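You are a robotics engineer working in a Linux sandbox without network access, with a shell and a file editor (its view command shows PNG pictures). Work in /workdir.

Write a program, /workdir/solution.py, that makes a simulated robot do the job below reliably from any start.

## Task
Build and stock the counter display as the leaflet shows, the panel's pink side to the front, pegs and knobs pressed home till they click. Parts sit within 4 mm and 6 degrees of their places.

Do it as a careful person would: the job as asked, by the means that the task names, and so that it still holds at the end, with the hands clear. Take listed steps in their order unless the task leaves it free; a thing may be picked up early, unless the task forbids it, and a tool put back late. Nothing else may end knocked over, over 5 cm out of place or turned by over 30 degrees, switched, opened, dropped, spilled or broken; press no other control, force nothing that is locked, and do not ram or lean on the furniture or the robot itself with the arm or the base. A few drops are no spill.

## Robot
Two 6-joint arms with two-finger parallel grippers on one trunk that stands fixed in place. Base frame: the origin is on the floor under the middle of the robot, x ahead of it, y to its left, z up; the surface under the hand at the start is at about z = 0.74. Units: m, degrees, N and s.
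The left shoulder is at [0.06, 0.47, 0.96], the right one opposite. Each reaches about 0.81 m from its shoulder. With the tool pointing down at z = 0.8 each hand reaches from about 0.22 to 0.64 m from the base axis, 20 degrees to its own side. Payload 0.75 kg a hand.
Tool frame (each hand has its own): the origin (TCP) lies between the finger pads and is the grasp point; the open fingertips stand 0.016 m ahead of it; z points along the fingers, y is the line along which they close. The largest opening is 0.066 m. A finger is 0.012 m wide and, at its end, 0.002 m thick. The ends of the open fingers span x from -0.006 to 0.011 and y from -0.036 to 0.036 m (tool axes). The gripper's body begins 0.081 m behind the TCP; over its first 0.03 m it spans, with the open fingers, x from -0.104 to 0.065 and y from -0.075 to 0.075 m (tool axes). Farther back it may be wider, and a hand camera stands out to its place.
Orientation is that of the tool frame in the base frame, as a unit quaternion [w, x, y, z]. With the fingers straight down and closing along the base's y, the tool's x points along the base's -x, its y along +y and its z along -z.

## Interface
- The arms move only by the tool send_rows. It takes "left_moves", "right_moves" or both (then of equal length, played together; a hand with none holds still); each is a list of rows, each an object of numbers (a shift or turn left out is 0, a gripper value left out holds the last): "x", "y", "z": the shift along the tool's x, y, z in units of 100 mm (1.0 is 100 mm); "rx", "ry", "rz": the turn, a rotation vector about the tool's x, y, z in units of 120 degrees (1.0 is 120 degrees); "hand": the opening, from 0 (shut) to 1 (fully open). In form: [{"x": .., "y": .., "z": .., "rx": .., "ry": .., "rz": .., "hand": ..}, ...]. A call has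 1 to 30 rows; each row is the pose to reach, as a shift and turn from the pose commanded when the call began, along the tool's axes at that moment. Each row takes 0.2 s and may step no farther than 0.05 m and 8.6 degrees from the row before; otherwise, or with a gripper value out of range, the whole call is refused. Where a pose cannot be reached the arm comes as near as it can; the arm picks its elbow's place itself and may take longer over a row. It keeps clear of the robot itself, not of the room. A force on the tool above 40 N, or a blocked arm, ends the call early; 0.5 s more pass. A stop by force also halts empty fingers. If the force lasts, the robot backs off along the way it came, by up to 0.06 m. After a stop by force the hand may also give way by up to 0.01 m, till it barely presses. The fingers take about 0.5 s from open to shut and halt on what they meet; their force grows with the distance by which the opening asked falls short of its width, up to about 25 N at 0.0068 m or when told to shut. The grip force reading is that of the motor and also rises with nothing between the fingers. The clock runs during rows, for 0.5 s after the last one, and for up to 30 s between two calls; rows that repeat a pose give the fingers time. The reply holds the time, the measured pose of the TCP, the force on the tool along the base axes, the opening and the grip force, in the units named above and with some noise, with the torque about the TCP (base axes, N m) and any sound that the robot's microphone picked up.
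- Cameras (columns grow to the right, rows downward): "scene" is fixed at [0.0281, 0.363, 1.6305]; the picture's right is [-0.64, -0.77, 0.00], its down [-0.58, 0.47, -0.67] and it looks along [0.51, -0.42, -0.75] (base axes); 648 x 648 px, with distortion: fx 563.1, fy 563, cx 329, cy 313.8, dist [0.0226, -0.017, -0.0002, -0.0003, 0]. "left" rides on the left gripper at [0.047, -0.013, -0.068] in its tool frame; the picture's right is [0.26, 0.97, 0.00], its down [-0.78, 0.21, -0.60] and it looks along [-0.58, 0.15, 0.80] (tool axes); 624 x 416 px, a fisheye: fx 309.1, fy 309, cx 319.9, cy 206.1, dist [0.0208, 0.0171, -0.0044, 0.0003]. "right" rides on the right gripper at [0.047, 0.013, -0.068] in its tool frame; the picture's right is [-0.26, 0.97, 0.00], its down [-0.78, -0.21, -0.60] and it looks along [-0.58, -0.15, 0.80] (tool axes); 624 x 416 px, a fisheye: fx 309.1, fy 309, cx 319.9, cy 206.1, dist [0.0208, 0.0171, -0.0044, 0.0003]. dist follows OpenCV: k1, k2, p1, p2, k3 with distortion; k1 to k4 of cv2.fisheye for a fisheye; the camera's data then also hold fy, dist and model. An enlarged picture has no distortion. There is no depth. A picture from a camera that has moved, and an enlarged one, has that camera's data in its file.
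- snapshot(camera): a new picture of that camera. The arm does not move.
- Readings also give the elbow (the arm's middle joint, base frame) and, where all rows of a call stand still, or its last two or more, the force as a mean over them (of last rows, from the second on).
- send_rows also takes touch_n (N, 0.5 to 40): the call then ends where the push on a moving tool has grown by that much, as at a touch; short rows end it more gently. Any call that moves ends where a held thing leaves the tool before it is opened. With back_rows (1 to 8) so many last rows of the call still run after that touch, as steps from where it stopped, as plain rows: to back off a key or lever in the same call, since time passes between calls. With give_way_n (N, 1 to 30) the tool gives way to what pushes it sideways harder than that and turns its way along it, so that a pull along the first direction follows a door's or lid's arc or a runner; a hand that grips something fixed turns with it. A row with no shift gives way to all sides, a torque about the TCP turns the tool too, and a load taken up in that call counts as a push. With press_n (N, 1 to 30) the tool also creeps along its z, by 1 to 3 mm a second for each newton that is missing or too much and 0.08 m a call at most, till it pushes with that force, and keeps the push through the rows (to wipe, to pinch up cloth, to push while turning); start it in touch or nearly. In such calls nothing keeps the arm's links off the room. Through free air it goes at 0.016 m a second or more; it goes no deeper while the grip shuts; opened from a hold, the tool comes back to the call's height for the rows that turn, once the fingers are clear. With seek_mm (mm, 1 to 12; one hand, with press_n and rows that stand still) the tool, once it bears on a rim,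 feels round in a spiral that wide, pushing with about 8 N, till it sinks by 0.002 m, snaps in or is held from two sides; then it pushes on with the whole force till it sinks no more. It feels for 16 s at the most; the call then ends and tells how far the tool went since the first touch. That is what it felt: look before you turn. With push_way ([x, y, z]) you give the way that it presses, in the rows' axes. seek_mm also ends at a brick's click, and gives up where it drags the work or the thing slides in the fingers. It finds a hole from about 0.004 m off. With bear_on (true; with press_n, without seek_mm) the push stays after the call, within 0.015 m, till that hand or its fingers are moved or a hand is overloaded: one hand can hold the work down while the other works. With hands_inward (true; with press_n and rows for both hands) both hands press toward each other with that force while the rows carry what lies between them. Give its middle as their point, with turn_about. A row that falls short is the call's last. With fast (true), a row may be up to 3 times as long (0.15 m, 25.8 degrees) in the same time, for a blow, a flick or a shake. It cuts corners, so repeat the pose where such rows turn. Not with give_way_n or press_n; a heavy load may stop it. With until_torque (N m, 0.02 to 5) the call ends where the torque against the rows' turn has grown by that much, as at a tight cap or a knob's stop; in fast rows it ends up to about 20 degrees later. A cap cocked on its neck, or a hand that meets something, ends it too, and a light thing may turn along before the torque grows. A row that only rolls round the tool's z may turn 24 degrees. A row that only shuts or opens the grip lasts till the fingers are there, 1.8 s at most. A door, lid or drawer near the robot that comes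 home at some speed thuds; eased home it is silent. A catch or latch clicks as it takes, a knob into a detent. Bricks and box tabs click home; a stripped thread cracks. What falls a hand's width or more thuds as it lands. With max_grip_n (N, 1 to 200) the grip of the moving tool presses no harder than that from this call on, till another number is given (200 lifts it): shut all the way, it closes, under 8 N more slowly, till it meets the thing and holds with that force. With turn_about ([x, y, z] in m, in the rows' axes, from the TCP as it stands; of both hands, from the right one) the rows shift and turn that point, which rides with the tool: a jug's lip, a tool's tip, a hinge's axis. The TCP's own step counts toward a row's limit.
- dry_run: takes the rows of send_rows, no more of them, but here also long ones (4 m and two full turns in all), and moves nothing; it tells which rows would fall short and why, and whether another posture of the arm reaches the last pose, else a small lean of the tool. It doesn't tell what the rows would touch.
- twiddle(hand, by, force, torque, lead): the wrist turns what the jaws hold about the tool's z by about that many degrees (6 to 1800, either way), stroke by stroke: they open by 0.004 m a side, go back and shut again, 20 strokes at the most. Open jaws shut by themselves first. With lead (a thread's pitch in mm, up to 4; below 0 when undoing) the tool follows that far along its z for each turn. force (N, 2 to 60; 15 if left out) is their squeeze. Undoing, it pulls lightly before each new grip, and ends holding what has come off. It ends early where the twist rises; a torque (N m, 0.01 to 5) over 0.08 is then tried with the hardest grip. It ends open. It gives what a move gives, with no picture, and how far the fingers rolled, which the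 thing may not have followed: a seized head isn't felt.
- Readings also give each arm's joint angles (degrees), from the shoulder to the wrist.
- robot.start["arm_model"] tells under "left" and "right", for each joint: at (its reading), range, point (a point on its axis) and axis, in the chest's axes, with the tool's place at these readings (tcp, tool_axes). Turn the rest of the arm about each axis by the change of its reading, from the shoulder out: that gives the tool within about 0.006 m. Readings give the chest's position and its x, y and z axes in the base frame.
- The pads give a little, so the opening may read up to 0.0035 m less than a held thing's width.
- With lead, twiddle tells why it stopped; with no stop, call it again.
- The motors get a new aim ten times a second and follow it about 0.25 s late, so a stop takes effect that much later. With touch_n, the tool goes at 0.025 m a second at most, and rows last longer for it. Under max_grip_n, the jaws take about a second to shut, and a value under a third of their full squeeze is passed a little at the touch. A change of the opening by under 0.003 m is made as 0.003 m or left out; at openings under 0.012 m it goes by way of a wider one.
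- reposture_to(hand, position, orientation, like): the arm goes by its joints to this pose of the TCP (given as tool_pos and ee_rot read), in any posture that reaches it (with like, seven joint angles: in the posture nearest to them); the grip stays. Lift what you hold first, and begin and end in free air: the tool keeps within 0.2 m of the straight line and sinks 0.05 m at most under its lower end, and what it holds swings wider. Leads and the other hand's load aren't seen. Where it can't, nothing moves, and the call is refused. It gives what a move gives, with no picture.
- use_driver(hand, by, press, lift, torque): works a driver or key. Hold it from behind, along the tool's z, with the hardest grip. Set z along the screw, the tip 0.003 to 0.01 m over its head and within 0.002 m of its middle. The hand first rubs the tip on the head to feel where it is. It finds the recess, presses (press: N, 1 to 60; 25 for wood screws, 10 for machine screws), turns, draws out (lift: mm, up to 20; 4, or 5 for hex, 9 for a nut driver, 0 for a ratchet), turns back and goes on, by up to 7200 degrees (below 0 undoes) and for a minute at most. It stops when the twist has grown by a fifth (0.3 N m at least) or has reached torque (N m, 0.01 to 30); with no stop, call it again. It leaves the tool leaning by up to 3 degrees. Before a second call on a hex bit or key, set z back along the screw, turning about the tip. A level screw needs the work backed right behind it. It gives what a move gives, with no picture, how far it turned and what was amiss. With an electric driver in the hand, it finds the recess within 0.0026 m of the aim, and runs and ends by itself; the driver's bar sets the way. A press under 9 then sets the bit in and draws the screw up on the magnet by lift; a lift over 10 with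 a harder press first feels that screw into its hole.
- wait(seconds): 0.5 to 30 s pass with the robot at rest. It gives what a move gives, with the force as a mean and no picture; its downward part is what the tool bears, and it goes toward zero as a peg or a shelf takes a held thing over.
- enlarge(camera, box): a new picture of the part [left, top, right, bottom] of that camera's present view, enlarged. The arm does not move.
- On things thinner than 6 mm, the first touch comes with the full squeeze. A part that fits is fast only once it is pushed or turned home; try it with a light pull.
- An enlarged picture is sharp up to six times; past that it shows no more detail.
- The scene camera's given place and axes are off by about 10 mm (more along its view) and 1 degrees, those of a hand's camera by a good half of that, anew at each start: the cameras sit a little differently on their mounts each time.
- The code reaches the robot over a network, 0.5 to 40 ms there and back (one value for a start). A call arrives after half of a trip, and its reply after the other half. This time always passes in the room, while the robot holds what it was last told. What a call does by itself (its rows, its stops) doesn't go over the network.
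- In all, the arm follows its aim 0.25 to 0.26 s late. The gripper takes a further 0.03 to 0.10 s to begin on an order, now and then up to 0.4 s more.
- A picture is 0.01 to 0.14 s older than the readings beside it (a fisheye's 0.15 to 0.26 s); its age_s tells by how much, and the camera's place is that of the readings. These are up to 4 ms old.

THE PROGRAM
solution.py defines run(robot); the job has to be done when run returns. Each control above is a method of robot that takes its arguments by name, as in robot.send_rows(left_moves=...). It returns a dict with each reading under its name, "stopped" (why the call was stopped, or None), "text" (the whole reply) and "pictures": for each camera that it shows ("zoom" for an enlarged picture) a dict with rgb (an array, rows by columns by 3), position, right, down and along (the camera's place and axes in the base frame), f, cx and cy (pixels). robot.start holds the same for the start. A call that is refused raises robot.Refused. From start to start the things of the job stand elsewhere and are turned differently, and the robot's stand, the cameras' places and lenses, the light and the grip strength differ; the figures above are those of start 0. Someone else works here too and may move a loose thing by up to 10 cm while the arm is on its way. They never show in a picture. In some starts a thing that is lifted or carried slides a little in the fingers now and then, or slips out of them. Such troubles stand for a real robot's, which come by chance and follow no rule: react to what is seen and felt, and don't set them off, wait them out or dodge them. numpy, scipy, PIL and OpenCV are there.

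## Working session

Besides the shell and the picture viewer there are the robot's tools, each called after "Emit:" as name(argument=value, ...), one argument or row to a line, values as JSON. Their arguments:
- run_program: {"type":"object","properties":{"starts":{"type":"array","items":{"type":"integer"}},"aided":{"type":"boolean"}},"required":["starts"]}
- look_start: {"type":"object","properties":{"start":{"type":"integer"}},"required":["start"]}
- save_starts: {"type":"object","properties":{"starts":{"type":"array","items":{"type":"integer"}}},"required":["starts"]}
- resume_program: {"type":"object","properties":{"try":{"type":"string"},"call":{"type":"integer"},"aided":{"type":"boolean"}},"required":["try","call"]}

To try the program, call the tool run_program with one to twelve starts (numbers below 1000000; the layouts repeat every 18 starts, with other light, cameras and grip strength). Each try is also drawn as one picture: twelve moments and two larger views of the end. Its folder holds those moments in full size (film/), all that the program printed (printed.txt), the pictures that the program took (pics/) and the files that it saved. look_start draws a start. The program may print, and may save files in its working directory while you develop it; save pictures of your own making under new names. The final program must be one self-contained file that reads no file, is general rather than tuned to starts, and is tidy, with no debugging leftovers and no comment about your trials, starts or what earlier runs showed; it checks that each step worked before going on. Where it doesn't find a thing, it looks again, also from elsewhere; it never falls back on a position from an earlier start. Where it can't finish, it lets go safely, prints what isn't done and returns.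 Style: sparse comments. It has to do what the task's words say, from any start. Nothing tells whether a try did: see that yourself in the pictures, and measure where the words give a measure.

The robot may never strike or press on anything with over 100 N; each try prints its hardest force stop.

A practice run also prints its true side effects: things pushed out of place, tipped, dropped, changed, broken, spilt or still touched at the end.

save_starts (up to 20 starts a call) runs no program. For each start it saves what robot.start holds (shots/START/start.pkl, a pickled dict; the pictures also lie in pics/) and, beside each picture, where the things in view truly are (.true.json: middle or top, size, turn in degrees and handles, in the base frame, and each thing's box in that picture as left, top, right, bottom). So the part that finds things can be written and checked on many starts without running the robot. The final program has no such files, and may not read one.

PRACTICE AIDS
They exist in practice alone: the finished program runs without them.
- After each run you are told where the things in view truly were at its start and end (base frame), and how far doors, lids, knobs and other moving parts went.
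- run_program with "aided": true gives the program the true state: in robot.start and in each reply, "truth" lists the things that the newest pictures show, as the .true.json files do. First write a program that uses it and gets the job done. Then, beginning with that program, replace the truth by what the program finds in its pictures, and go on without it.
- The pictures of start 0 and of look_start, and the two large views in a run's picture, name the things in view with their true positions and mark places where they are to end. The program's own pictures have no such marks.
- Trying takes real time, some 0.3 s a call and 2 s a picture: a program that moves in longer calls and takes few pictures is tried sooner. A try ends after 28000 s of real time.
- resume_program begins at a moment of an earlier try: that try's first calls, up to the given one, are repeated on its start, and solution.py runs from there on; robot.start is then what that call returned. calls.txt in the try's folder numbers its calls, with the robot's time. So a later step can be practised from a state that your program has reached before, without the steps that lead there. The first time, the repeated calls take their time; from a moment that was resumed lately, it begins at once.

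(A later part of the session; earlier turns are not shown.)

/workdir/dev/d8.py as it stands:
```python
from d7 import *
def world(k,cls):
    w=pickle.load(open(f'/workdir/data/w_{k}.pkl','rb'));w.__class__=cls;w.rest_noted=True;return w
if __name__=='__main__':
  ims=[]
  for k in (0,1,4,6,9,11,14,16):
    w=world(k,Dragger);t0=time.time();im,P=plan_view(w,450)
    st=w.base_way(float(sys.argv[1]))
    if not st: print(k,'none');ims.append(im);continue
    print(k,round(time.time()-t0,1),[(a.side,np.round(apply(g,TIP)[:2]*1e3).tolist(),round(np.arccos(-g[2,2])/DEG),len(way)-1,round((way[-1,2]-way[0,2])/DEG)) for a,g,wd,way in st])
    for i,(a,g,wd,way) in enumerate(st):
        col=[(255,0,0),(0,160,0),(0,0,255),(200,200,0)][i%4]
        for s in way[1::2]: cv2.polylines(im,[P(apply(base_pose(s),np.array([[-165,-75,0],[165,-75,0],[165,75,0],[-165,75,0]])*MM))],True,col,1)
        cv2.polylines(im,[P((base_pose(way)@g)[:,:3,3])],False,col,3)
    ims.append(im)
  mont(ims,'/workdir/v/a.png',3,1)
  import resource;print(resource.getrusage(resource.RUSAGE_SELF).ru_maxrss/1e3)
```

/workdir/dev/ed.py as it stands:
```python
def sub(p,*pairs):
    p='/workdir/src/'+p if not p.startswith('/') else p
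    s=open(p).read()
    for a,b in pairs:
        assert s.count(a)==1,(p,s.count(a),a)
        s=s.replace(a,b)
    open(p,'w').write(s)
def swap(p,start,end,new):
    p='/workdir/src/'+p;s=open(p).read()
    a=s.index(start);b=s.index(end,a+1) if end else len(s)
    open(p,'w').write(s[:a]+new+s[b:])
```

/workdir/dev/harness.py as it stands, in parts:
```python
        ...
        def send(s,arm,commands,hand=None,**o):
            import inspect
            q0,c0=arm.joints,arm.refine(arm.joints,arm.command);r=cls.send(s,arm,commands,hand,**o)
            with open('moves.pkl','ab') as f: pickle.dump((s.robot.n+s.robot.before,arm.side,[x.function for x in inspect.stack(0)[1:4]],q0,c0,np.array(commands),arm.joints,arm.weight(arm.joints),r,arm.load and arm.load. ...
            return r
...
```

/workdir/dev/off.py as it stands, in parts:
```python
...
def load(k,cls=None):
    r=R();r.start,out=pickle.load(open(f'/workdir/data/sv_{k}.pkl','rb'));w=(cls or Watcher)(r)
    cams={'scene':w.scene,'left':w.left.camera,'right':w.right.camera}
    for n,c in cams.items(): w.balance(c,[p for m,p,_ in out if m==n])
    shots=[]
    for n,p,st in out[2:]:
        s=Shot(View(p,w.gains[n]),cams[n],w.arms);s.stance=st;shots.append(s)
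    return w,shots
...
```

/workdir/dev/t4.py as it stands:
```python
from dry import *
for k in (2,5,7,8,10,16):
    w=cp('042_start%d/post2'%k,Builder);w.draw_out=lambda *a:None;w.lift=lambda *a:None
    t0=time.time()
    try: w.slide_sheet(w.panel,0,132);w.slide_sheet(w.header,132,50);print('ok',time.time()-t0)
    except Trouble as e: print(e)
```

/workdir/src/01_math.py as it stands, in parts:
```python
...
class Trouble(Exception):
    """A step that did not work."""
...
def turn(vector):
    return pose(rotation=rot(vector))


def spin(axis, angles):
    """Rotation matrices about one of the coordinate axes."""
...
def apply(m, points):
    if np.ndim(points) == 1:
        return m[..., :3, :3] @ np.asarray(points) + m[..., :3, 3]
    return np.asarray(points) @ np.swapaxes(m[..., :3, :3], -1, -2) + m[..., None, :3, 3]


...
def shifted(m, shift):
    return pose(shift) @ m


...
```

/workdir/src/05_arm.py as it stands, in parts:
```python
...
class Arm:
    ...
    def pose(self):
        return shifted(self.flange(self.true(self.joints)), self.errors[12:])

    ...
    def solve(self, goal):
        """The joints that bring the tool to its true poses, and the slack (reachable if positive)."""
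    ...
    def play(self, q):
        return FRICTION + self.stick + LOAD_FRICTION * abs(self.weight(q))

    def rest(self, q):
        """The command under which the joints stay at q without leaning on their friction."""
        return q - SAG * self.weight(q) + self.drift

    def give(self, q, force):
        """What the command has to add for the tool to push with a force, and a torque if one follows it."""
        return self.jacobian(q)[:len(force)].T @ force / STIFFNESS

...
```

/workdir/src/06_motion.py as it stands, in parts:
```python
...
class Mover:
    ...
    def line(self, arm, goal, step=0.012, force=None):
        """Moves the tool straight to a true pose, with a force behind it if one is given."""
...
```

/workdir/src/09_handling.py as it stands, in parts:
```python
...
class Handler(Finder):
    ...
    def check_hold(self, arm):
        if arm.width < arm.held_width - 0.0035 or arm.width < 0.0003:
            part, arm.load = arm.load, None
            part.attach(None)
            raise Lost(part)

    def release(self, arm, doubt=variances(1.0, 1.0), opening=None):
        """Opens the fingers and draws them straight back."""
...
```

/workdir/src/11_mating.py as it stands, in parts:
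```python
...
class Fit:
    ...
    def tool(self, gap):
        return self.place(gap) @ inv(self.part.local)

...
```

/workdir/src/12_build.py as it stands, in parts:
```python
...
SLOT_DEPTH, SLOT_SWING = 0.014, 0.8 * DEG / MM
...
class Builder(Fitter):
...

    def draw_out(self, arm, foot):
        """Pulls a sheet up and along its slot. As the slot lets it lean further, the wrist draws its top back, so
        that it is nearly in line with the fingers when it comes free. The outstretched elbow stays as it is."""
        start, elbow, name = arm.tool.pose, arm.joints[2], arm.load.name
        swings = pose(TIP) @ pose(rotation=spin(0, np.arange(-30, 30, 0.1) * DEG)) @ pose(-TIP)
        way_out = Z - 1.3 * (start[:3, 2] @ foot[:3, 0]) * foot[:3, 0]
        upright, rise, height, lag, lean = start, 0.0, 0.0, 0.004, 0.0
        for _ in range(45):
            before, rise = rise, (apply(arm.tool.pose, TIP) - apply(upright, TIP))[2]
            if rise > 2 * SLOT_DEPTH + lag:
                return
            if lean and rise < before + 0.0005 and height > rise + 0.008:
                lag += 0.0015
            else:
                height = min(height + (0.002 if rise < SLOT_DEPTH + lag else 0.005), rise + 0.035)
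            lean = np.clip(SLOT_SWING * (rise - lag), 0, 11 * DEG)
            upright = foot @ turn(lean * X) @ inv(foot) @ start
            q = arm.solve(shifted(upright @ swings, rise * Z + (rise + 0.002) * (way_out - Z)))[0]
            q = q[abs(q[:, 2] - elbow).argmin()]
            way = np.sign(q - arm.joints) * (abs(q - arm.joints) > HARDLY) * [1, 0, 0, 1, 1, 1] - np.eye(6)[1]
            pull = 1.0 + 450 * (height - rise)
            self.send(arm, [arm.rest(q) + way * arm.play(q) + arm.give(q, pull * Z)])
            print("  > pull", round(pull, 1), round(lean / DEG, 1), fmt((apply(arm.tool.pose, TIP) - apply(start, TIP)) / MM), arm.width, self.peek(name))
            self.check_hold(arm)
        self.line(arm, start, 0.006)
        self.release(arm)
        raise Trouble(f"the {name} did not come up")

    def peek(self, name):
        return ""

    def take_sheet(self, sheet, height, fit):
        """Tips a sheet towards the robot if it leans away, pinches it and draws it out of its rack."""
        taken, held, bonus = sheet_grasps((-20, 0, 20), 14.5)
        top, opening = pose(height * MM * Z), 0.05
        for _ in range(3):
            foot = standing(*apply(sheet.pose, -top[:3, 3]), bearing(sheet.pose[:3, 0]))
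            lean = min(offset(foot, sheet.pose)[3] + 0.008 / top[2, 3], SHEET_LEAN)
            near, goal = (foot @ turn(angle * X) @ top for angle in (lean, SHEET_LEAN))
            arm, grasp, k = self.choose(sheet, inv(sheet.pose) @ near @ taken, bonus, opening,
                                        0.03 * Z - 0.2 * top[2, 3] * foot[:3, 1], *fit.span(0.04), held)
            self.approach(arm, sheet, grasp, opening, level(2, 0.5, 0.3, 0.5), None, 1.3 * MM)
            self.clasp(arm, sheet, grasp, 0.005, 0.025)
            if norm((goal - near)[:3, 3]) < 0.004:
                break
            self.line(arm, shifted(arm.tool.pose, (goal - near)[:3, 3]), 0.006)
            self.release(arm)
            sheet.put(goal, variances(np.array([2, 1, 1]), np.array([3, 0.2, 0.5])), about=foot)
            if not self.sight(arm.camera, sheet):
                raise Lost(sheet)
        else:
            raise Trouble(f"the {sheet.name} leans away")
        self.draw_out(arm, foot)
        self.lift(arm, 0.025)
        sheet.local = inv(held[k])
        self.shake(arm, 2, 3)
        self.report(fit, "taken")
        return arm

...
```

```bash
cd /workdir; ./lg 050 | grep -v "see \|^#" | cut -c1-170 | head -150
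```

```text
STEP panel t=279.9
GRASP panel left [-2.6 1.2 -11.4] z [0.56 0.52 -0.65] x [-0.77 0.02 -0.64] -9.24
  > pull 1.9 0.0 [-1.6 -0.6 3.1] 0.0121 [[[0.745, 0.199, 0.812], -90.0, 94, [0.746, 0.878]]]
  > pull 1.4 0.0 [-1.4 -0.8 3.4] 0.0121 [[[0.745, 0.199, 0.812], -90.0, 94, [0.746, 0.879]]]
  > pull 2.2 0.0 [-1.8 -0.8 3.3] 0.0121 [[[0.745, 0.199, 0.812], -90.0, 94, [0.746, 0.879]]]
  > pull 3.1 0.0 [-1.9 -0.7 3.3] 0.0121 [[[0.745, 0.199, 0.812], -90.0, 94, [0.746, 0.879]]]
  > pull 4.0 0.0 [-2.1 -0.6 3.4] 0.0121 [[[0.745, 0.199, 0.812], -90.0, 95, [0.746, 0.878]]]
  > pull 4.9 0.0 [-1.0 -0.8 6.8] 0.0121 [[[0.745, 0.199, 0.815], -90.0, 94, [0.749, 0.881]]]
  > pull 4.2 2.2 [-5.9 0.6 4.5] 0.0101 [[[0.743, 0.199, 0.812], -90.0, 96, [0.744, 0.88]]]
  > pull 5.1 0.0 [-1.2 0.9 5.7] 0.0105 [[[0.745, 0.199, 0.812], -90.0, 94, [0.744, 0.881]]]
  > pull 5.6 0.1 [-2.1 0.3 5.9] 0.0101 [[[0.745, 0.199, 0.812], -90.0, 94, [0.744, 0.88]]]
  > pull 5.5 0.0 [1.0 1.2 7.4] 0.0105 [[[0.747, 0.199, 0.814], -90.0, 93, [0.745, 0.882]]]
  > pull 5.8 0.3 [-1.1 1.6 8.1] 0.0101 [[[0.746, 0.199, 0.814], -90.0, 93, [0.745, 0.883]]]
  > pull 6.3 0.9 [-1.1 1.6 9.2] 0.0101 [[[0.746, 0.199, 0.815], -90.0, 93, [0.746, 0.884]]]
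  > pull 6.7 1.8 [-2.8 1.3 10.3] 0.0097 [[[0.745, 0.199, 0.816], -90.0, 94, [0.747, 0.884]]]
  > pull 7.1 2.8 [-6.2 1.9 7.3] 0.0094 [[[0.743, 0.199, 0.813], -90.0, 96, [0.744, 0.882]]]
  > pull 8.4 0.0 [-0.7 1.8 8.9] 0.0101 [[[0.746, 0.199, 0.814], -90.0, 93, [0.745, 0.883]]]
  > pull 8.7 0.3 [-1.8 1.8 9.1] 0.0097 [[[0.745, 0.199, 0.814], -90.0, 94, [0.745, 0.883]]]
  > pull 8.6 0.0 [-1.4 2.3 9.0] 0.0097 [[[0.745, 0.199, 0.814], -90.0, 94, [0.745, 0.883]]]
  > pull 9.5 0.0 [-1.4 2.1 9.7] 0.0101 [[[0.745, 0.199, 0.815], -90.0, 94, [0.746, 0.884]]]
  > pull 10.1 0.0 [-1.0 1.7 11.7] 0.0101 [[[0.746, 0.199, 0.817], -90.0, 93, [0.748, 0.885]]]
  > pull 10.2 1.3 [-2.6 1.9 11.8] 0.0097 [[[0.745, 0.199, 0.817], -90.0, 94, [0.748, 0.886]]]
  > pull 10.0 0.3 [-1.4 2.2 15.0] 0.0097 [[[0.745, 0.199, 0.82], -90.0, 93, [0.751, 0.888]]]
  > pull 9.5 2.8 [-4.9 3.0 15.1] 0.0094 [[[0.744, 0.2, 0.819], -90.0, 95, [0.75, 0.888]]]
  > pull 9.4 1.9 [-6.8 5.5 10.9] 0.0086 [[[0.743, 0.201, 0.815], -90.0, 96, [0.744, 0.887]]]
  > pull 11.3 0.0 [4.8 5.3 45.2] 0.0 [[[0.755, 0.2, 0.81], -90.0, 84, [0.744, 0.876]]]
the panel is not where it was
Traceback (most recent call last):
  File "/workdir/dev/harness.py", line 83, in steps
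    try: job.persist(f,*a)
         ~~~~~~~~~~~^^^^^^
  File "/workdir/src/12_build.py", line 153, in persist
    raise trouble
  File "/workdir/src/12_build.py", line 149, in persist
    return step(*parts)
  File "/workdir/src/12_build.py", line 121, in slide_sheet
    arm = self.holder(sheet) or self.take_sheet(sheet, height, fit)
                                ~~~~~~~~~~~~~~~^^^^^^^^^^^^^^^^^^^^
  File "/workdir/src/12_build.py", line 110, in take_sheet
    self.draw_out(arm, foot)
    ~~~~~~~~~~~~~^^^^^^^^^^^
  File "/workdir/src/12_build.py", line 81, in draw_out
    self.check_hold(arm)
    ~~~~~~~~~~~~~~~^^^^^
  File "/workdir/src/09_handling.py", line 124, in check_hold
    raise Lost(part)
lib.Lost: the panel is not where it was
```

```bash
cd /workdir/dev; cat > /tmp/e.py <<'EOF'
from ed import *
swap('12_build.py','    def draw_out','    def peek','''    def draw_out(self, arm, foot):
        """Pulls a sheet up and along its slot. As the slot lets it lean further, the wrist draws its top back, so
        that it is nearly in line with the fingers when it comes free. The outstretched elbow stays as it is."""
        start, name = arm.tool.pose, arm.load.name
        swings = pose(TIP) @ pose(rotation=spin(0, np.arange(-30, 30, 0.1) * DEG)) @ pose(-TIP)
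        along = -0.9 * (start[:3, 2] @ foot[:3, 0]) * foot[:3, 0]
        upright, height, lean = start, 0.0, 0.0
        for _ in range(30):
            rise = (apply(arm.tool.pose, TIP) - apply(upright, TIP))[2]
            if rise > 2.3 * SLOT_DEPTH:
                return
            height = min(height + (0.002 if rise < 1.3 * SLOT_DEPTH else 0.006), rise + 0.028)
            lean = np.clip(SLOT_SWING * (rise - 0.004), lean, 11 * DEG)
            upright = foot @ turn(lean * X) @ inv(foot) @ start
            q = arm.solve(shifted(upright @ swings, rise * Z + (rise + 0.002) * along))[0]
            q = q[abs(q[:, 2] - arm.joints[2]).argmin()]
            way = np.sign(q - arm.joints) * (abs(q - arm.joints) > HARDLY)
            q[2], way[1:3] = arm.joints[2], (-1, -0.55)
            pull = 1.0 + 450 * (height - rise)
            self.send(arm, [arm.rest(q) + way * arm.play(q) + arm.give(q, pull * Z)])
            print("  > pull", round(pull, 1), round(lean / DEG, 1), fmt((apply(arm.tool.pose, TIP) - apply(start, TIP)) / MM), arm.width, fmt(arm.force, 0), self.peek(name))
            self.check_hold(arm)
        self.line(arm, start, 0.006)
        self.release(arm)
        raise Trouble(f"the {name} did not come up")

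''')
sub('12_build.py',('(-20, 0, 20), 14.5)','(-20, 0, 20), 11.5)'))
EOF
PYTHONPATH=. python3 /tmp/e.py; timeout 500 python3 t4.py | grep -c ok
```

```text
6
```

Emit:
resume_program(
  try="042_start7",
  call=159,
  aided=true,
)

```text
start 7: the program ran to its end; ended at 383 s after 107 calls; force stops 4, the hardest at 40 N; side effects: none; picture: runs/051_start7/film.png
truly, at the start (base frame, m): display base middle [0.593, -0.125, 0.757], turned -93.0 degrees; grooved post middle [0.555, 0.28, 0.854], turned -180.0 degrees; grooved post middle [0.555, 0.21, 0.854], turned -180.0 degrees; pink peg panel middle [0.746, 0.2, 0.81], turned -90.0 degrees; header sign middle [0.695, 0.2, 0.769], turned -90.0 degrees; red hair tie card middle [0.625, -0.442, 0.784], turned -90.0 degrees; yellow hair tie card middle [0.565, -0.358, 0.784], turned -90.0 degrees; blue hair tie card middle [0.625, -0.358, 0.784], turned -90.0 degrees; purple hair tie card middle [0.565, -0.442, 0.784], turned -90.0 degrees; black elastics tub middle [0.414, -0.186, 0.761], turned -135.0 degrees; orange elastics tub middle [0.426, -0.077, 0.761], turned 47.0 degrees; green elastics tub middle [0.57, 0.105, 0.761], turned 68.0 degrees; pink post knob middle [0.457, 0.251, 0.76], turned -91.0 degrees; pink post knob middle [0.457, 0.197, 0.76], turned -93.0 degrees; display peg middle [0.466, -0.331, 0.761], turned -90.0 degrees; display peg middle [0.466, -0.377, 0.761], turned -90.0 degrees
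truly, at the end (base frame, m): display base middle [0.358, -0.014, 0.757], turned -88.0 degrees; grooved post middle [0.402, 0.13, 0.858], turned -88.0 degrees; grooved post middle [0.411, -0.154, 0.858], turned 92.0 degrees; pink peg panel middle [0.406, -0.011, 0.84], turned -88.0 degrees; header sign middle [0.696, 0.201, 0.769], turned -90.0 degrees; red hair tie card middle [0.625, -0.442, 0.784], turned -90.0 degrees; yellow hair tie card middle [0.565, -0.358, 0.784], turned -90.0 degrees; blue hair tie card middle [0.625, -0.358, 0.784], turned -90.0 degrees; purple hair tie card middle [0.565, -0.442, 0.784], turned -90.0 degrees; black elastics tub middle [0.382, -0.342, 0.761], turned -165.0 degrees; orange elastics tub middle [0.26, -0.266, 0.761], turned 16.0 degrees; green elastics tub middle [0.377, 0.237, 0.761], turned 98.0 degrees; pink post knob middle [0.457, 0.251, 0.76], turned -91.0 degrees; pink post knob middle [0.457, 0.197, 0.76], turned -93.0 degrees; display peg middle [0.466, -0.331, 0.761], turned -90.0 degrees; display peg middle [0.466, -0.377, 0.761], turned -90.0 degrees
CHECKPOINT panel 221
FAILED header lib.Trouble: the header did not come up
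```

```bash
cd /workdir; ./lg 051 | grep -v "see \|^#" | cut -c1-170 | head -150
```

```text
STEP panel t=279.9
GRASP panel left [-2.3 0.3 -8.8] z [0.56 0.52 -0.65] x [-0.77 0.02 -0.64] -9.13
  > pull 1.9 0.0 [-1.0 -0.1 0.2] 0.0121 [-3 1 -7] [[[0.745, 0.2, 0.81], -90.0, 94, [0.744, 0.876]]]
  > pull 2.7 0.0 [-1.7 -0.7 0.9] 0.0117 [10 -3 -7] [[[0.745, 0.199, 0.811], -90.0, 95, [0.744, 0.877]]]
  > pull 3.3 0.0 [-1.6 -0.9 2.0] 0.0117 [-14 3 -10] [[[0.745, 0.199, 0.811], -90.0, 95, [0.744, 0.878]]]
  > pull 3.7 0.0 [-1.7 -1.3 3.5] 0.0113 [-11 2 -11] [[[0.744, 0.199, 0.813], -90.0, 95, [0.745, 0.88]]]
  > pull 3.9 0.0 [-0.5 -1.6 8.8] 0.0105 [27 -7 -7] [[[0.745, 0.198, 0.816], -90.0, 94, [0.749, 0.883]]]
  > pull 2.4 3.8 [-10.3 0.4 9.3] 0.0086 [29 -8 -8] [[[0.741, 0.199, 0.817], -90.0, 98, [0.751, 0.883]]]
  > pull 2.9 4.7 [-12.3 1.2 9.2] 0.0082 [3 -2 -10] [[[0.74, 0.2, 0.817], -90.0, 99, [0.75, 0.883]]]
  > pull 3.7 4.8 [-12.1 1.3 10.2] 0.0082 [-7 -1 -11] [[[0.74, 0.2, 0.818], -90.0, 99, [0.751, 0.885]]]
  > pull 4.1 5.6 [-13.8 1.6 12.1] 0.0078 [-3 -1 -10] [[[0.739, 0.2, 0.819], -90.0, 100, [0.753, 0.886]]]
  > pull 4.1 7.3 [-16.4 2.9 16.6] 0.0074 [26 -7 -8] [[[0.738, 0.201, 0.824], -90.0, 101, [0.758, 0.891]]]
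  > pull 4.5 11.0 [-21.9 10.4 24.0] 0.0043 [-2 -1 -10] [[[0.748, 0.212, 0.836], -81.0, 114, [0.771, 0.9]]]
  > pull 3.1 11.0 [-21.8 14.0 30.2] 0.0043 [6 -2 -7] [[[0.748, 0.215, 0.842], -81.0, 115, [0.777, 0.907]]]
  > taken panel aside [349.9 231.6 -1.0 381.7 234.7 -1.1] gaps [-159.6 -149.1] sd [8.35 7.95 8.45] tilt [23.9 -0.8 7.1]
  > regarded panel aside [0.7 0.9 -0.0 5.1 1.2 -0.0] gaps [18.3 8.7] sd [0.94 0.74 0.63] tilt [-0.1 2.0 0.9]
  > seen panel aside [-0.3 -0.8 0.0 -2.1 -0.9 0.0] gaps [5.2 4.3] sd [0.58 0.44 0.36] tilt [-0.4 0.2 -0.4]
  > eased panel aside [-0.8 -0.1 0.0 -0.6 -0.1 0.0] gaps [3.9 3.7] sd [0.60 0.46 0.39] tilt [-0.3 0.1 0.0]
  > pecked panel aside [-0.7 0.6 0.0 -1.1 0.6 0.0] gaps [-7.8 -8.3] sd [0.66 0.53 0.46] tilt [-0.2 0.1 -0.1]
  > seen panel aside [-0.9 0.4 0.0 -2.3 0.3 0.0] gaps [-7.6 -7.9] sd [0.66 0.49 0.40] tilt [-0.3 0.1 -0.3]
  > seen panel aside [0.7 0.2 -0.0 -0.5 0.2 0.0] gaps [-53.8 -55.8] sd [0.71 0.40 0.49] tilt [0.3 0.4 -0.3]
  > seen panel aside [0.2 0.7 -0.0 1.4 0.7 -0.0] gaps [-103.6 -104.4] sd [0.51 0.41 0.33] tilt [0.4 0.2 0.2]
  > seen panel aside [1.9 -0.1 -0.0 -0.8 -0.2 0.0] gaps [-135.2 -136.5] sd [0.93 0.42 0.42] tilt [0.1 0.3 -0.6]
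  > pushed panel aside [1.0 -0.1 -0.0 1.6 -0.1 -0.0] gaps [-186.0 -185.5] sd [1.08 0.66 0.62] tilt [0.0 -0.1 0.1]
  > seen panel aside [0.9 0.0 -0.0 1.1 0.0 -0.0] gaps [-185.9 -185.9] sd [1.36 1.07 0.79] tilt [-0.0 0.0 0.0]
  > left panel ((0.90819937), (236.13184)) [-1.0 0.1 -1.9][0.0 0.0 0.1]
CHECKPOINT panel 221
STEP header t=350.4
GRASP header left [-20.5 0.7 -10.4] z [0.45 0.28 -0.85] x [0.88 -0.01 0.47] -4.28
  > pull 1.9 0.0 [-1.1 0.2 0.0] 0.0055 [9 -3 -10] [[[0.693, 0.2, 0.769], -90.0, 7, [0.744, 0.794]]]
  > pull 2.8 0.0 [-1.1 0.2 0.2] 0.0055 [26 -5 -9] [[[0.693, 0.2, 0.769], -90.0, 7, [0.744, 0.794]]]
  > pull 3.6 0.0 [-0.9 0.1 0.5] 0.0055 [1 0 -11] [[[0.693, 0.2, 0.769], -90.0, 6, [0.744, 0.795]]]
  > pull 4.4 0.0 [-0.9 0.0 1.0] 0.0055 [27 -7 -12] [[[0.693, 0.2, 0.77], -90.0, 6, [0.745, 0.795]]]
  > pull 5.1 0.0 [-0.4 -0.8 4.2] 0.0055 [-15 4 -9] [[[0.693, 0.199, 0.773], -90.0, 6, [0.746, 0.8]]]
  > pull 4.5 0.2 [-2.2 -1.2 6.0] 0.0051 [-1 -1 -11] [[[0.693, 0.199, 0.774], -90.0, 8, [0.746, 0.803]]]
  > pull 4.6 1.6 [-2.7 -1.6 6.7] 0.0051 [-20 6 0] [[[0.692, 0.199, 0.775], -90.0, 9, [0.746, 0.803]]]
  > pull 5.1 2.3 [-3.5 -1.1 5.7] 0.0047 [-12 3 1] [[[0.692, 0.199, 0.774], -90.0, 10, [0.747, 0.802]]]
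  > pull 6.5 2.3 [-2.9 -1.0 6.1] 0.0051 [-3 -2 -10] [[[0.692, 0.199, 0.775], -90.0, 9, [0.747, 0.802]]]
  > pull 7.2 2.3 [-2.2 -1.7 8.9] 0.0051 [-8 0 -10] [[[0.693, 0.198, 0.777], -90.0, 9, [0.747, 0.807]]]
  > pull 6.8 4.1 [-3.8 -2.0 9.7] 0.0047 [-29 7 1] [[[0.692, 0.198, 0.778], -90.0, 10, [0.747, 0.808]]]
  > pull 7.3 4.8 [-2.7 -4.4 20.8] 0.0051 [33 -9 -7] [[[0.692, 0.197, 0.787], -90.0, 11, [0.748, 0.826]]]
  > pull 5.0 11.0 [-9.0 -5.5 23.8] 0.0043 [-5 -6 -12] [[[0.688, 0.196, 0.79], -89.0, 15, [0.748, 0.831]]]
  > pull 5.8 11.0 [-9.9 -6.4 27.6] 0.0039 [-6 -7 -13] [[[0.687, 0.196, 0.793], -88.0, 16, [0.749, 0.837]]]
  > pull 6.9 11.0 [-11.0 -6.6 29.8] 0.0039 [-1 -8 -14] [[[0.687, 0.196, 0.795], -88.0, 16, [0.749, 0.841]]]
  > pull 8.5 11.0 [-11.5 -6.2 30.2] 0.0039 [7 -9 -15] [[[0.686, 0.196, 0.796], -88.0, 17, [0.75, 0.841]]]
  > pull 11.1 11.0 [-12.1 -7.1 33.7] 0.0039 [4 -10 -15] [[[0.686, 0.196, 0.799], -88.0, 17, [0.75, 0.847]]]
the header did not come up
Traceback (most recent call last):
  File "/workdir/dev/harness.py", line 83, in steps
    try: job.persist(f,*a)
         ~~~~~~~~~~~^^^^^^
  File "/workdir/src/12_build.py", line 151, in persist
    raise trouble
  File "/workdir/src/12_build.py", line 147, in persist
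    return step(*parts)
  File "/workdir/src/12_build.py", line 119, in slide_sheet
    arm = self.holder(sheet) or self.take_sheet(sheet, height, fit)
                                ~~~~~~~~~~~~~~~^^^^^^^^^^^^^^^^^^^^
  File "/workdir/src/12_build.py", line 109, in take_sheet
    self.lift(arm, 0.025)
    ~~~~~~~~~^^^^^^^^^^^^
  File "/workdir/src/09_handling.py", line 151, in lift
    raise Trouble(f"the {name} did not come up")
lib.Trouble: the header did not come up
```

```bash
cd /workdir; cat src/10_base.py; cat dev/kn.py dev/d9.py dev/log.py
```

```text
# ---------------------------------------------------------------- bringing the base within reach

WORK = np.array([0.36, -0.01, -90 * DEG])  # where both arms reach all of the display
DRAG, DRAG_RADIUS = 13.0, 0.094  # the table's friction on the base, and its mean lever
LATTICE = np.array([0.015, 0.015, 7.5 * DEG])
TUB_OPENING, KNOB_OPENING = 0.056, 0.042


def round_grasps(depth, tilts):
    """Grasps across an upright round thing, and a bonus for the upright ones."""
    azimuth, tilt = grid(np.arange(0, 180, 12) * DEG, np.array(tilts) * DEG).T
    grasps = pinches(-depth * Z, heading(azimuth + np.pi / 2), leaning(azimuth, tilt))
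    return grasps, np.tile(-0.8 * tilt ** 2, 2)


def base_handles():
    """Pinches on the walls of the wells and sockets: a tool pose in the base's frame, the wall's thickness, a toll."""
    walls = [((u, WELL_V, -7.5), Y, 31, (-36, -20, 0, 20, 36), 0) for u in (-37.5, 37.5)]
    walls += [((u, -68.5, -7.5), X, 13, (-36, -20, 0, 20, 36), 0) for u in WELLS[::2]]
    walls += [((u, SOCKET_V, -4.5), Y, 15.3, (-18, 18), 4) for u in (-157.4, 157.4)]
    for point, along, width, tilts, toll in walls:
        for tilt in np.array(tilts) * DEG:
            for grasp in pinches((np.array([point]) - along * point[2] * np.sin(tilt) * (0.5 if toll else 1)) * MM,
                                 np.cross(along, Z), along * np.sin(tilt) - Z * np.cos(tilt)):
                yield grasp, width * MM, toll + 3 * (1 - np.cos(tilt))


def base_pose(state):
    return pose(state * [1, 1, 0] + (TABLE + BASE_HEIGHT * MM) * Z, spin(2, state[..., 2]))


def state_of(place):
    return np.r_[place[:2, 3], bearing(place[:3, 0])]


def drag_wrench(move, lever):
    """The force and the torque at a handle, `lever` away from the middle, for a move (x, y, yaw) of the base."""
    scale = DRAG / norm(move * [1, 1, DRAG_RADIUS])[..., None]
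    force = scale * move * [1, 1, 0]
    return force, scale * move * [0, 0, DRAG_RADIUS ** 2] - np.cross(lever * [1, 1, 0], force)


class Dragger(Handler):
    """Clears the way, and slides and turns the base to where it can be built on."""

    def base_state(self):
        return state_of(self.base.pose)

    def mounted(self):
        return [body for body in self.things if body.parent is self.base]

    def base_lattice(self):
        """The cells, states and room of the free places for the base; the first is where it stands."""
        cells = grid(np.arange(-26, 12), np.arange(-16, 17), np.arange(48))
        cells = cells[np.argsort(cells.any(1), kind="stable")]
        states = self.base_state() + cells * LATTICE
        inside = (abs(states[:, :2] - (0.5, -0.05)) < (0.2, 0.16)).all(1) | (abs(cells[:, :2]) < 2).all(1)
        cells, states = cells[inside], states[inside]
        rim = np.array([(u, v, -30) for u, v in grid(np.linspace(-165, 165, 23), np.linspace(-75, 75, 11))
                        if abs(u) == 165 or abs(v) == 75]) * MM
        flat = grid(MAP_X, MAP_Y, [TABLE + 0.004])[:, None]
        chart = self.gaps(flat, 0.0, [self.base, *self.tubs, *self.knobs, *self.mounted()], floor=-1).reshape(len(MAP_X), -1)
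        room = []
        for some in np.array_split(states, 40):
            at = ((apply(base_pose(some), rim)[..., :2] - (MAP_X[0], MAP_Y[0])) / CELL).astype(np.float32)
            room += list(cv2.remap(chart.astype(np.float32), at[..., 1], at[..., 0], cv2.INTER_LINEAR).min(1))
        free = np.array(room) > min(0.012, room[0] - 0.002)
        return cells[free], states[free], np.array(room)[free]

    def base_way(self, pinch_torque):
        """The cheapest chain of strokes (arm, grasp, wall, states) that brings the base to its place."""
        cells, states, room = self.base_lattice()
        moves = np.array([m for m in grid(*[(-1, 0, 1)] * 3) if m.any()])
        lengths = norm(moves * [1, 1, 0.8]).astype(np.float32)
        index = np.full((60, 60, 48), len(cells))
        index[tuple(cells.T)] = np.arange(len(cells))
        after = np.array([index[tuple(((cells + m) % index.shape).T)] for m in moves])
        options, tolls, torques = [], [], []
        others = [body for body in self.things + self.fixtures if body not in self.mounted()]
        for arm, (grasp, wall, toll) in itertools.product(self.arms, base_handles()):
            hand = arm.hand_beads(wall + 0.013)
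            near = apply(self.base.pose @ np.array([grasp, backed(grasp, STAND_OFF)]), hand[:, :3])
            if arm.load or self.gaps(near, hand[:, 3], others, floor=-1).min() < 0.008:
                continue
            tools = base_pose(states) @ grasp
            fits = (arm.solve(tools)[1] > 0.1) & (apply(tools, arm.palm[-8:, :3])[..., 0].min(1) > PLATFORM_X + 0.01)
            fits[fits] = arm.solve(backed(tools[fits], STAND_OFF))[1] > 0.04
            if fits.any():
                lever = spin(2, states[0, 2] + np.arange(48) * LATTICE[2]) @ grasp[:3, 3]
                torque = abs(drag_wrench(moves[:, None] * LATTICE, lever)[1][..., 2])
                options.append((arm, grasp, wall))
                torques.append(np.where(torque < pinch_torque, 2 * torque, np.inf))
                tolls.append(np.where(fits, 1 + 0.02 / np.clip(room, 0.003, 0.05) + toll, np.inf))
        if not options:
            return None
        tolls, torques = np.array(tolls, np.float32), np.array(torques, np.float32)
        away = norm(np.column_stack([states[:, :2] - WORK[:2], wrap(states[:, 2] - WORK[2])]) / LATTICE)
        barred = np.column_stack([np.where(np.isinf(tolls), tolls, 0), np.full(len(options), np.inf, np.float32)])
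        left = barred + np.r_[np.where(away < 1.8, 8 * away, np.inf), 0].astype(np.float32)
        for _ in range(150):
            before = left.copy()
            for m, length in enumerate(lengths):
                onward = length * (tolls + torques[:, m, cells[:, 2]]) + left[:, after[m]]
                np.minimum(left[:, :-1], onward, out=left[:, :-1])
            np.minimum(left, left.min(0) + barred + 18, out=left)
            if (before == left).all():
                break
        strokes, node = [], 0
        while np.isfinite(left[:, node].min()):
            k = left[:, node].argmin()
            way = [states[node]]
            while True:
                onward = lengths * (tolls[k, node] + torques[k, :, cells[node, 2]]) + left[k, after[:, node]]
                if onward.min() > left[k, node] + 1e-3:
                    break
                way.append(way[-1] + moves[onward.argmin()] * LATTICE)
                node = after[onward.argmin(), node]
            if away[node] < 1.8 and left[:, node].min() > 8 * away[node] - 1e-3:
                goal = np.r_[WORK[:2], way[-1][2] + wrap(WORK[2] - way[-1][2])]
                return strokes + [(*options[k], np.array(way[:max(1, len(way) - 1)] + [goal]))]
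            strokes.append((*options[k], np.array(way)))

    def take_round(self, body, targets, hover=0.04 * Z):
        """Picks up a tub or a knob so that it can be given one of the target poses."""
        tub = body in self.tubs
        opening = TUB_OPENING if tub else KNOB_OPENING
        grasps, bonus = round_grasps(0.018 if tub else 0.004, np.arange(-50, 51, 10))
        grasps = inv(body.pose) @ pose(body.position) @ grasps
        arm, grasp, _ = self.choose(body, grasps, bonus, opening, 0.045 * Z, targets, hover)
        self.approach(arm, body, grasp, opening, level(3, 0) if tub else variances(np.array([2, 2, 2]), 0), 0.04)
        self.clasp(arm, body, grasp, 0.041 if tub else 0.027)
        self.lift(arm, 0.045)
        return arm

    def set_aside(self, body, swept):
        """Moves a loose part to a free place away from the base's way."""
        places = grid(np.arange(0.26, 0.47, 0.02), np.arange(-0.54, 0.39, 0.02), [TABLE + 0.004])
        places = places[(self.gaps(places[:, None], 0.0, [body], most=0.07, floor=-1) > 0.06) & (swept(places) > 0.07)]
        places = places[np.argsort(norm(places - body.position))[:60:5]]
        places[:, 2] = body.position[2]
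        targets = np.array([pose(place, spin(2, yaw) @ body.pose[:3, :3])
                            for place in places for yaw in np.arange(-60, 61, 30) * DEG])
        arm = self.take_round(body, targets)
        way = norm(targets[:, :3, 3] - body.position)
        self.set_down(arm, self.best_target(arm, targets, 0.04 * Z, -2 * way))

    def stroke(self, arm, grasp, wall, states):
        """Pinches a wall of the base and leads the base through the states, as long as it follows."""
        self.approach(arm, self.base, grasp, wall + 0.013, level(2, 1))
        self.clasp(arm, self.base, grasp, wall + 0.002)
        self.base.attach(None)
        arm.load, aimed = None, states[0]
        states[1:-1] = (states[:-2] + 2 * states[1:-1] + states[2:]) / 4
        for leg in np.array_split(states[1:], int(np.ceil((len(states) - 1) / 3))) + [states[-1:]] * 2:
            now = self.base_state()
            now[2] = aimed[2] + wrap(now[2] - aimed[2])
            slid = state_of(inv(base_pose(now)) @ arm.tool.pose @ inv(grasp))
            if abs(slid[2]) > 14 * DEG or arm.width < 0.6 * wall or norm((now - states[-1]) / LATTICE) < 0.4:
                break
            held, way = standing(*slid[:2], 0, slid[2]) @ grasp, np.vstack([now, leg])
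            way = np.array([np.interp(np.arange(0, len(leg) + 0.1, 0.5), range(len(way)), column) for column in way.T]).T
            places, aimed = base_pose(way[1:]), leg[-1]
            wrench = np.hstack(drag_wrench(np.diff(way, axis=0), (places @ held - places)[:, :3, 3])) - [0, 0, 1.5, 0, 0, 0]
            went = self.follow(arm, arm.solve(places @ held)[0], wrench)
            place = base_pose(state_of(arm.tool.pose @ inv(held)))
            self.base.put(place, level(2.5, 7, 0.3, 0.5), about=pose(apply(place @ grasp, TIP)))
            seen = self.sight(arm.camera, self.base)
            print("LEG", went, seen, np.round((self.base_state() - aimed)[:2] / MM), round(wrap(self.base_state() - aimed)[2] / DEG, 1), np.round(slid / [MM, MM, DEG], 1), arm.width, arm.force)
            if not (went and seen):
                break
        self.relax(arm)
        self.release(arm)
        self.base.loosen(level(2, 2))
        if not self.sight(arm.camera, self.base):
            raise Lost(self.base)

    def base_placed(self, leniency=1):
        miss = self.base_state() - WORK
        return norm(miss[:2]) < 0.013 * leniency and abs(wrap(miss[2])) < 4 * DEG * leniency

    def bring_base(self):
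        for _ in range(14):
            if self.base_placed():
                return
            strokes = self.base_way(0.4) or self.base_way(0.9)
            if not strokes:
                break
            places = base_pose(np.vstack([stroke[-1] for stroke in strokes]))

            def swept(points):
                return self.base.shape.distance(apply(inv(places), points)).min(0)

            for body in self.tubs + self.knobs:
                if not body.parent and swept(body.position[None] - 0.01 * Z)[0] < 0.045:
                    self.set_aside(body, swept)
            self.stroke(*strokes[0])
        raise Trouble("the base is not within reach")
from lib import *
def pic(f):
    p=json.load(open(f+'.json'));p['rgb']=cv2.imread(f+'.png')[...,::-1];return p
if __name__=='__main__':
  sh=knob_shape();ims=[]
  for f in ['020_start0/pics/074_zoom','020_start0/pics/121_zoom','020_start9/pics/090_zoom','020_start9/pics/106_zoom','020_start3/pics/084_zoom','020_start3/pics/086_zoom']:
    p=pic('/workdir/runs/'+f);v=View(p);cam=campose(p)
    m=v.like('pink')>.5;yy,xx=np.nonzero(m);ray=v.rays([xx.mean(),yy.mean()]);c=apply(cam,ray*v.focal[0]*.0133/np.sqrt(m.sum()/np.pi)/ray[2]**1.5)
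    d=norm(c-cam[:3,3])-.013;v=v.reduced(sh.roughness*v.focal[0]/d)
    r=match(v,sh,inv(cam)@pose(c+[.003,.002,0]),variances(3,0.01),nothing);print(r[2:4],r[4][:3])
    ims.append(overlay(v,[r[5]],4))
  mont(ims,'/workdir/v/a.png',3,1)
from d8 import *
def synth(k,cls):
    """world 16 (for 16) or 1 with the loose things put where layout k has them"""
    w=world(16 if k==16 else 1,cls);T=truth(k)
    for t in T:
        if t['name']=='display base': w.base.local=standing(*t['centre'][:2],.774,t['yaw']*DEG)
    for b in w.tubs:
        for t in T:
            if 'tub' in t['name'] and b.name.split()[0] in t['name']: b.local=pose(np.add(t['centre'],[0,0,.021]))
    ks=[t for t in T if 'knob' in t['name']]
    for b,t in zip(w.knobs,ks): b.local=pose(t['centre'])
    w.fixtures[-1].local=w.fixtures[-1].local.copy();w.fixtures[-1].local[0,3]=.78
    return w
if __name__=='__main__':
  ims=[]
  for k in range(18):
    w=synth(k,Dragger);im,P=plan_view(w,330);T=truth(k)
    st=w.base_way(.4)
    print(k,np.round(w.base_state()/[1,1,DEG],2),[(t['centre'][:2],t['tilt']) for t in T if 'knob' in t['name']],st and [(a.side[0],np.round(apply(g,TIP)[:2]*1e3).tolist(),round(np.arccos(-g[2,2])/DEG),len(way)-1) for a,g,wd,way in st])
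    for i,(a,g,wd,way) in enumerate(st or []):
        col=[(255,0,0),(0,160,0),(0,0,255),(200,200,0)][i%4]
        for s in way[1::2]: cv2.polylines(im,[P(apply(base_pose(s),np.array([[-165,-75,0],[165,-75,0],[165,75,0],[-165,75,0]])*MM))],True,col,1)
        cv2.polylines(im,[P((base_pose(way)@g)[:,:3,3])],False,col,3)
    ims.append(im)
  mont(ims,'/workdir/v/a.png',4,1)
import time,pickle
class Logged:
    """dev wrapper: writes every reply's unusual lines to log.txt"""
    def __init__(s,robot,name='log.txt'):
        s.r=robot;s.start=robot.start;s.Refused=robot.Refused;s.f=open(name,'w');s.n=0;s.before=0;s.last=robot.start
    def note(s,*a): print(*a,file=s.f,flush=True)
    def __getattr__(s,k):
        fn=getattr(s.r,k)
        def call(**kw):
            try: r=fn(**kw)
            except s.Refused as e:
                s.note('   REFUSED',k,e);raise
            s.n+=1
            if 'left_tool_pos' in r: s.last=r
            usual=('t:','left_','right_','chest ','left joints allow','right joints allow')
            odd=[l for l in r.get('text','').splitlines() if l.strip() and not l.startswith(usual)] if k not in('snapshot','enlarge') else []
            d={a:(len(b) if a.endswith('moves') else b) for a,b in kw.items() if a not in('position','orientation','like')}
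            side=[x for x in('left','right') if x+'_moves' in kw or kw.get('hand')==x]
            rd=' '.join(f"{r[x+'_tool_pos']} F{r.get(x+'_mean force',r[x+'_wrist_force'])} w{r[x+'_grip_width']} g{r[x+'_grasp_force']}" for x in side if x+'_tool_pos' in r)
            s.note(f'#{s.n+s.before}',k,d,rd,*odd)
            return r
        return call
```

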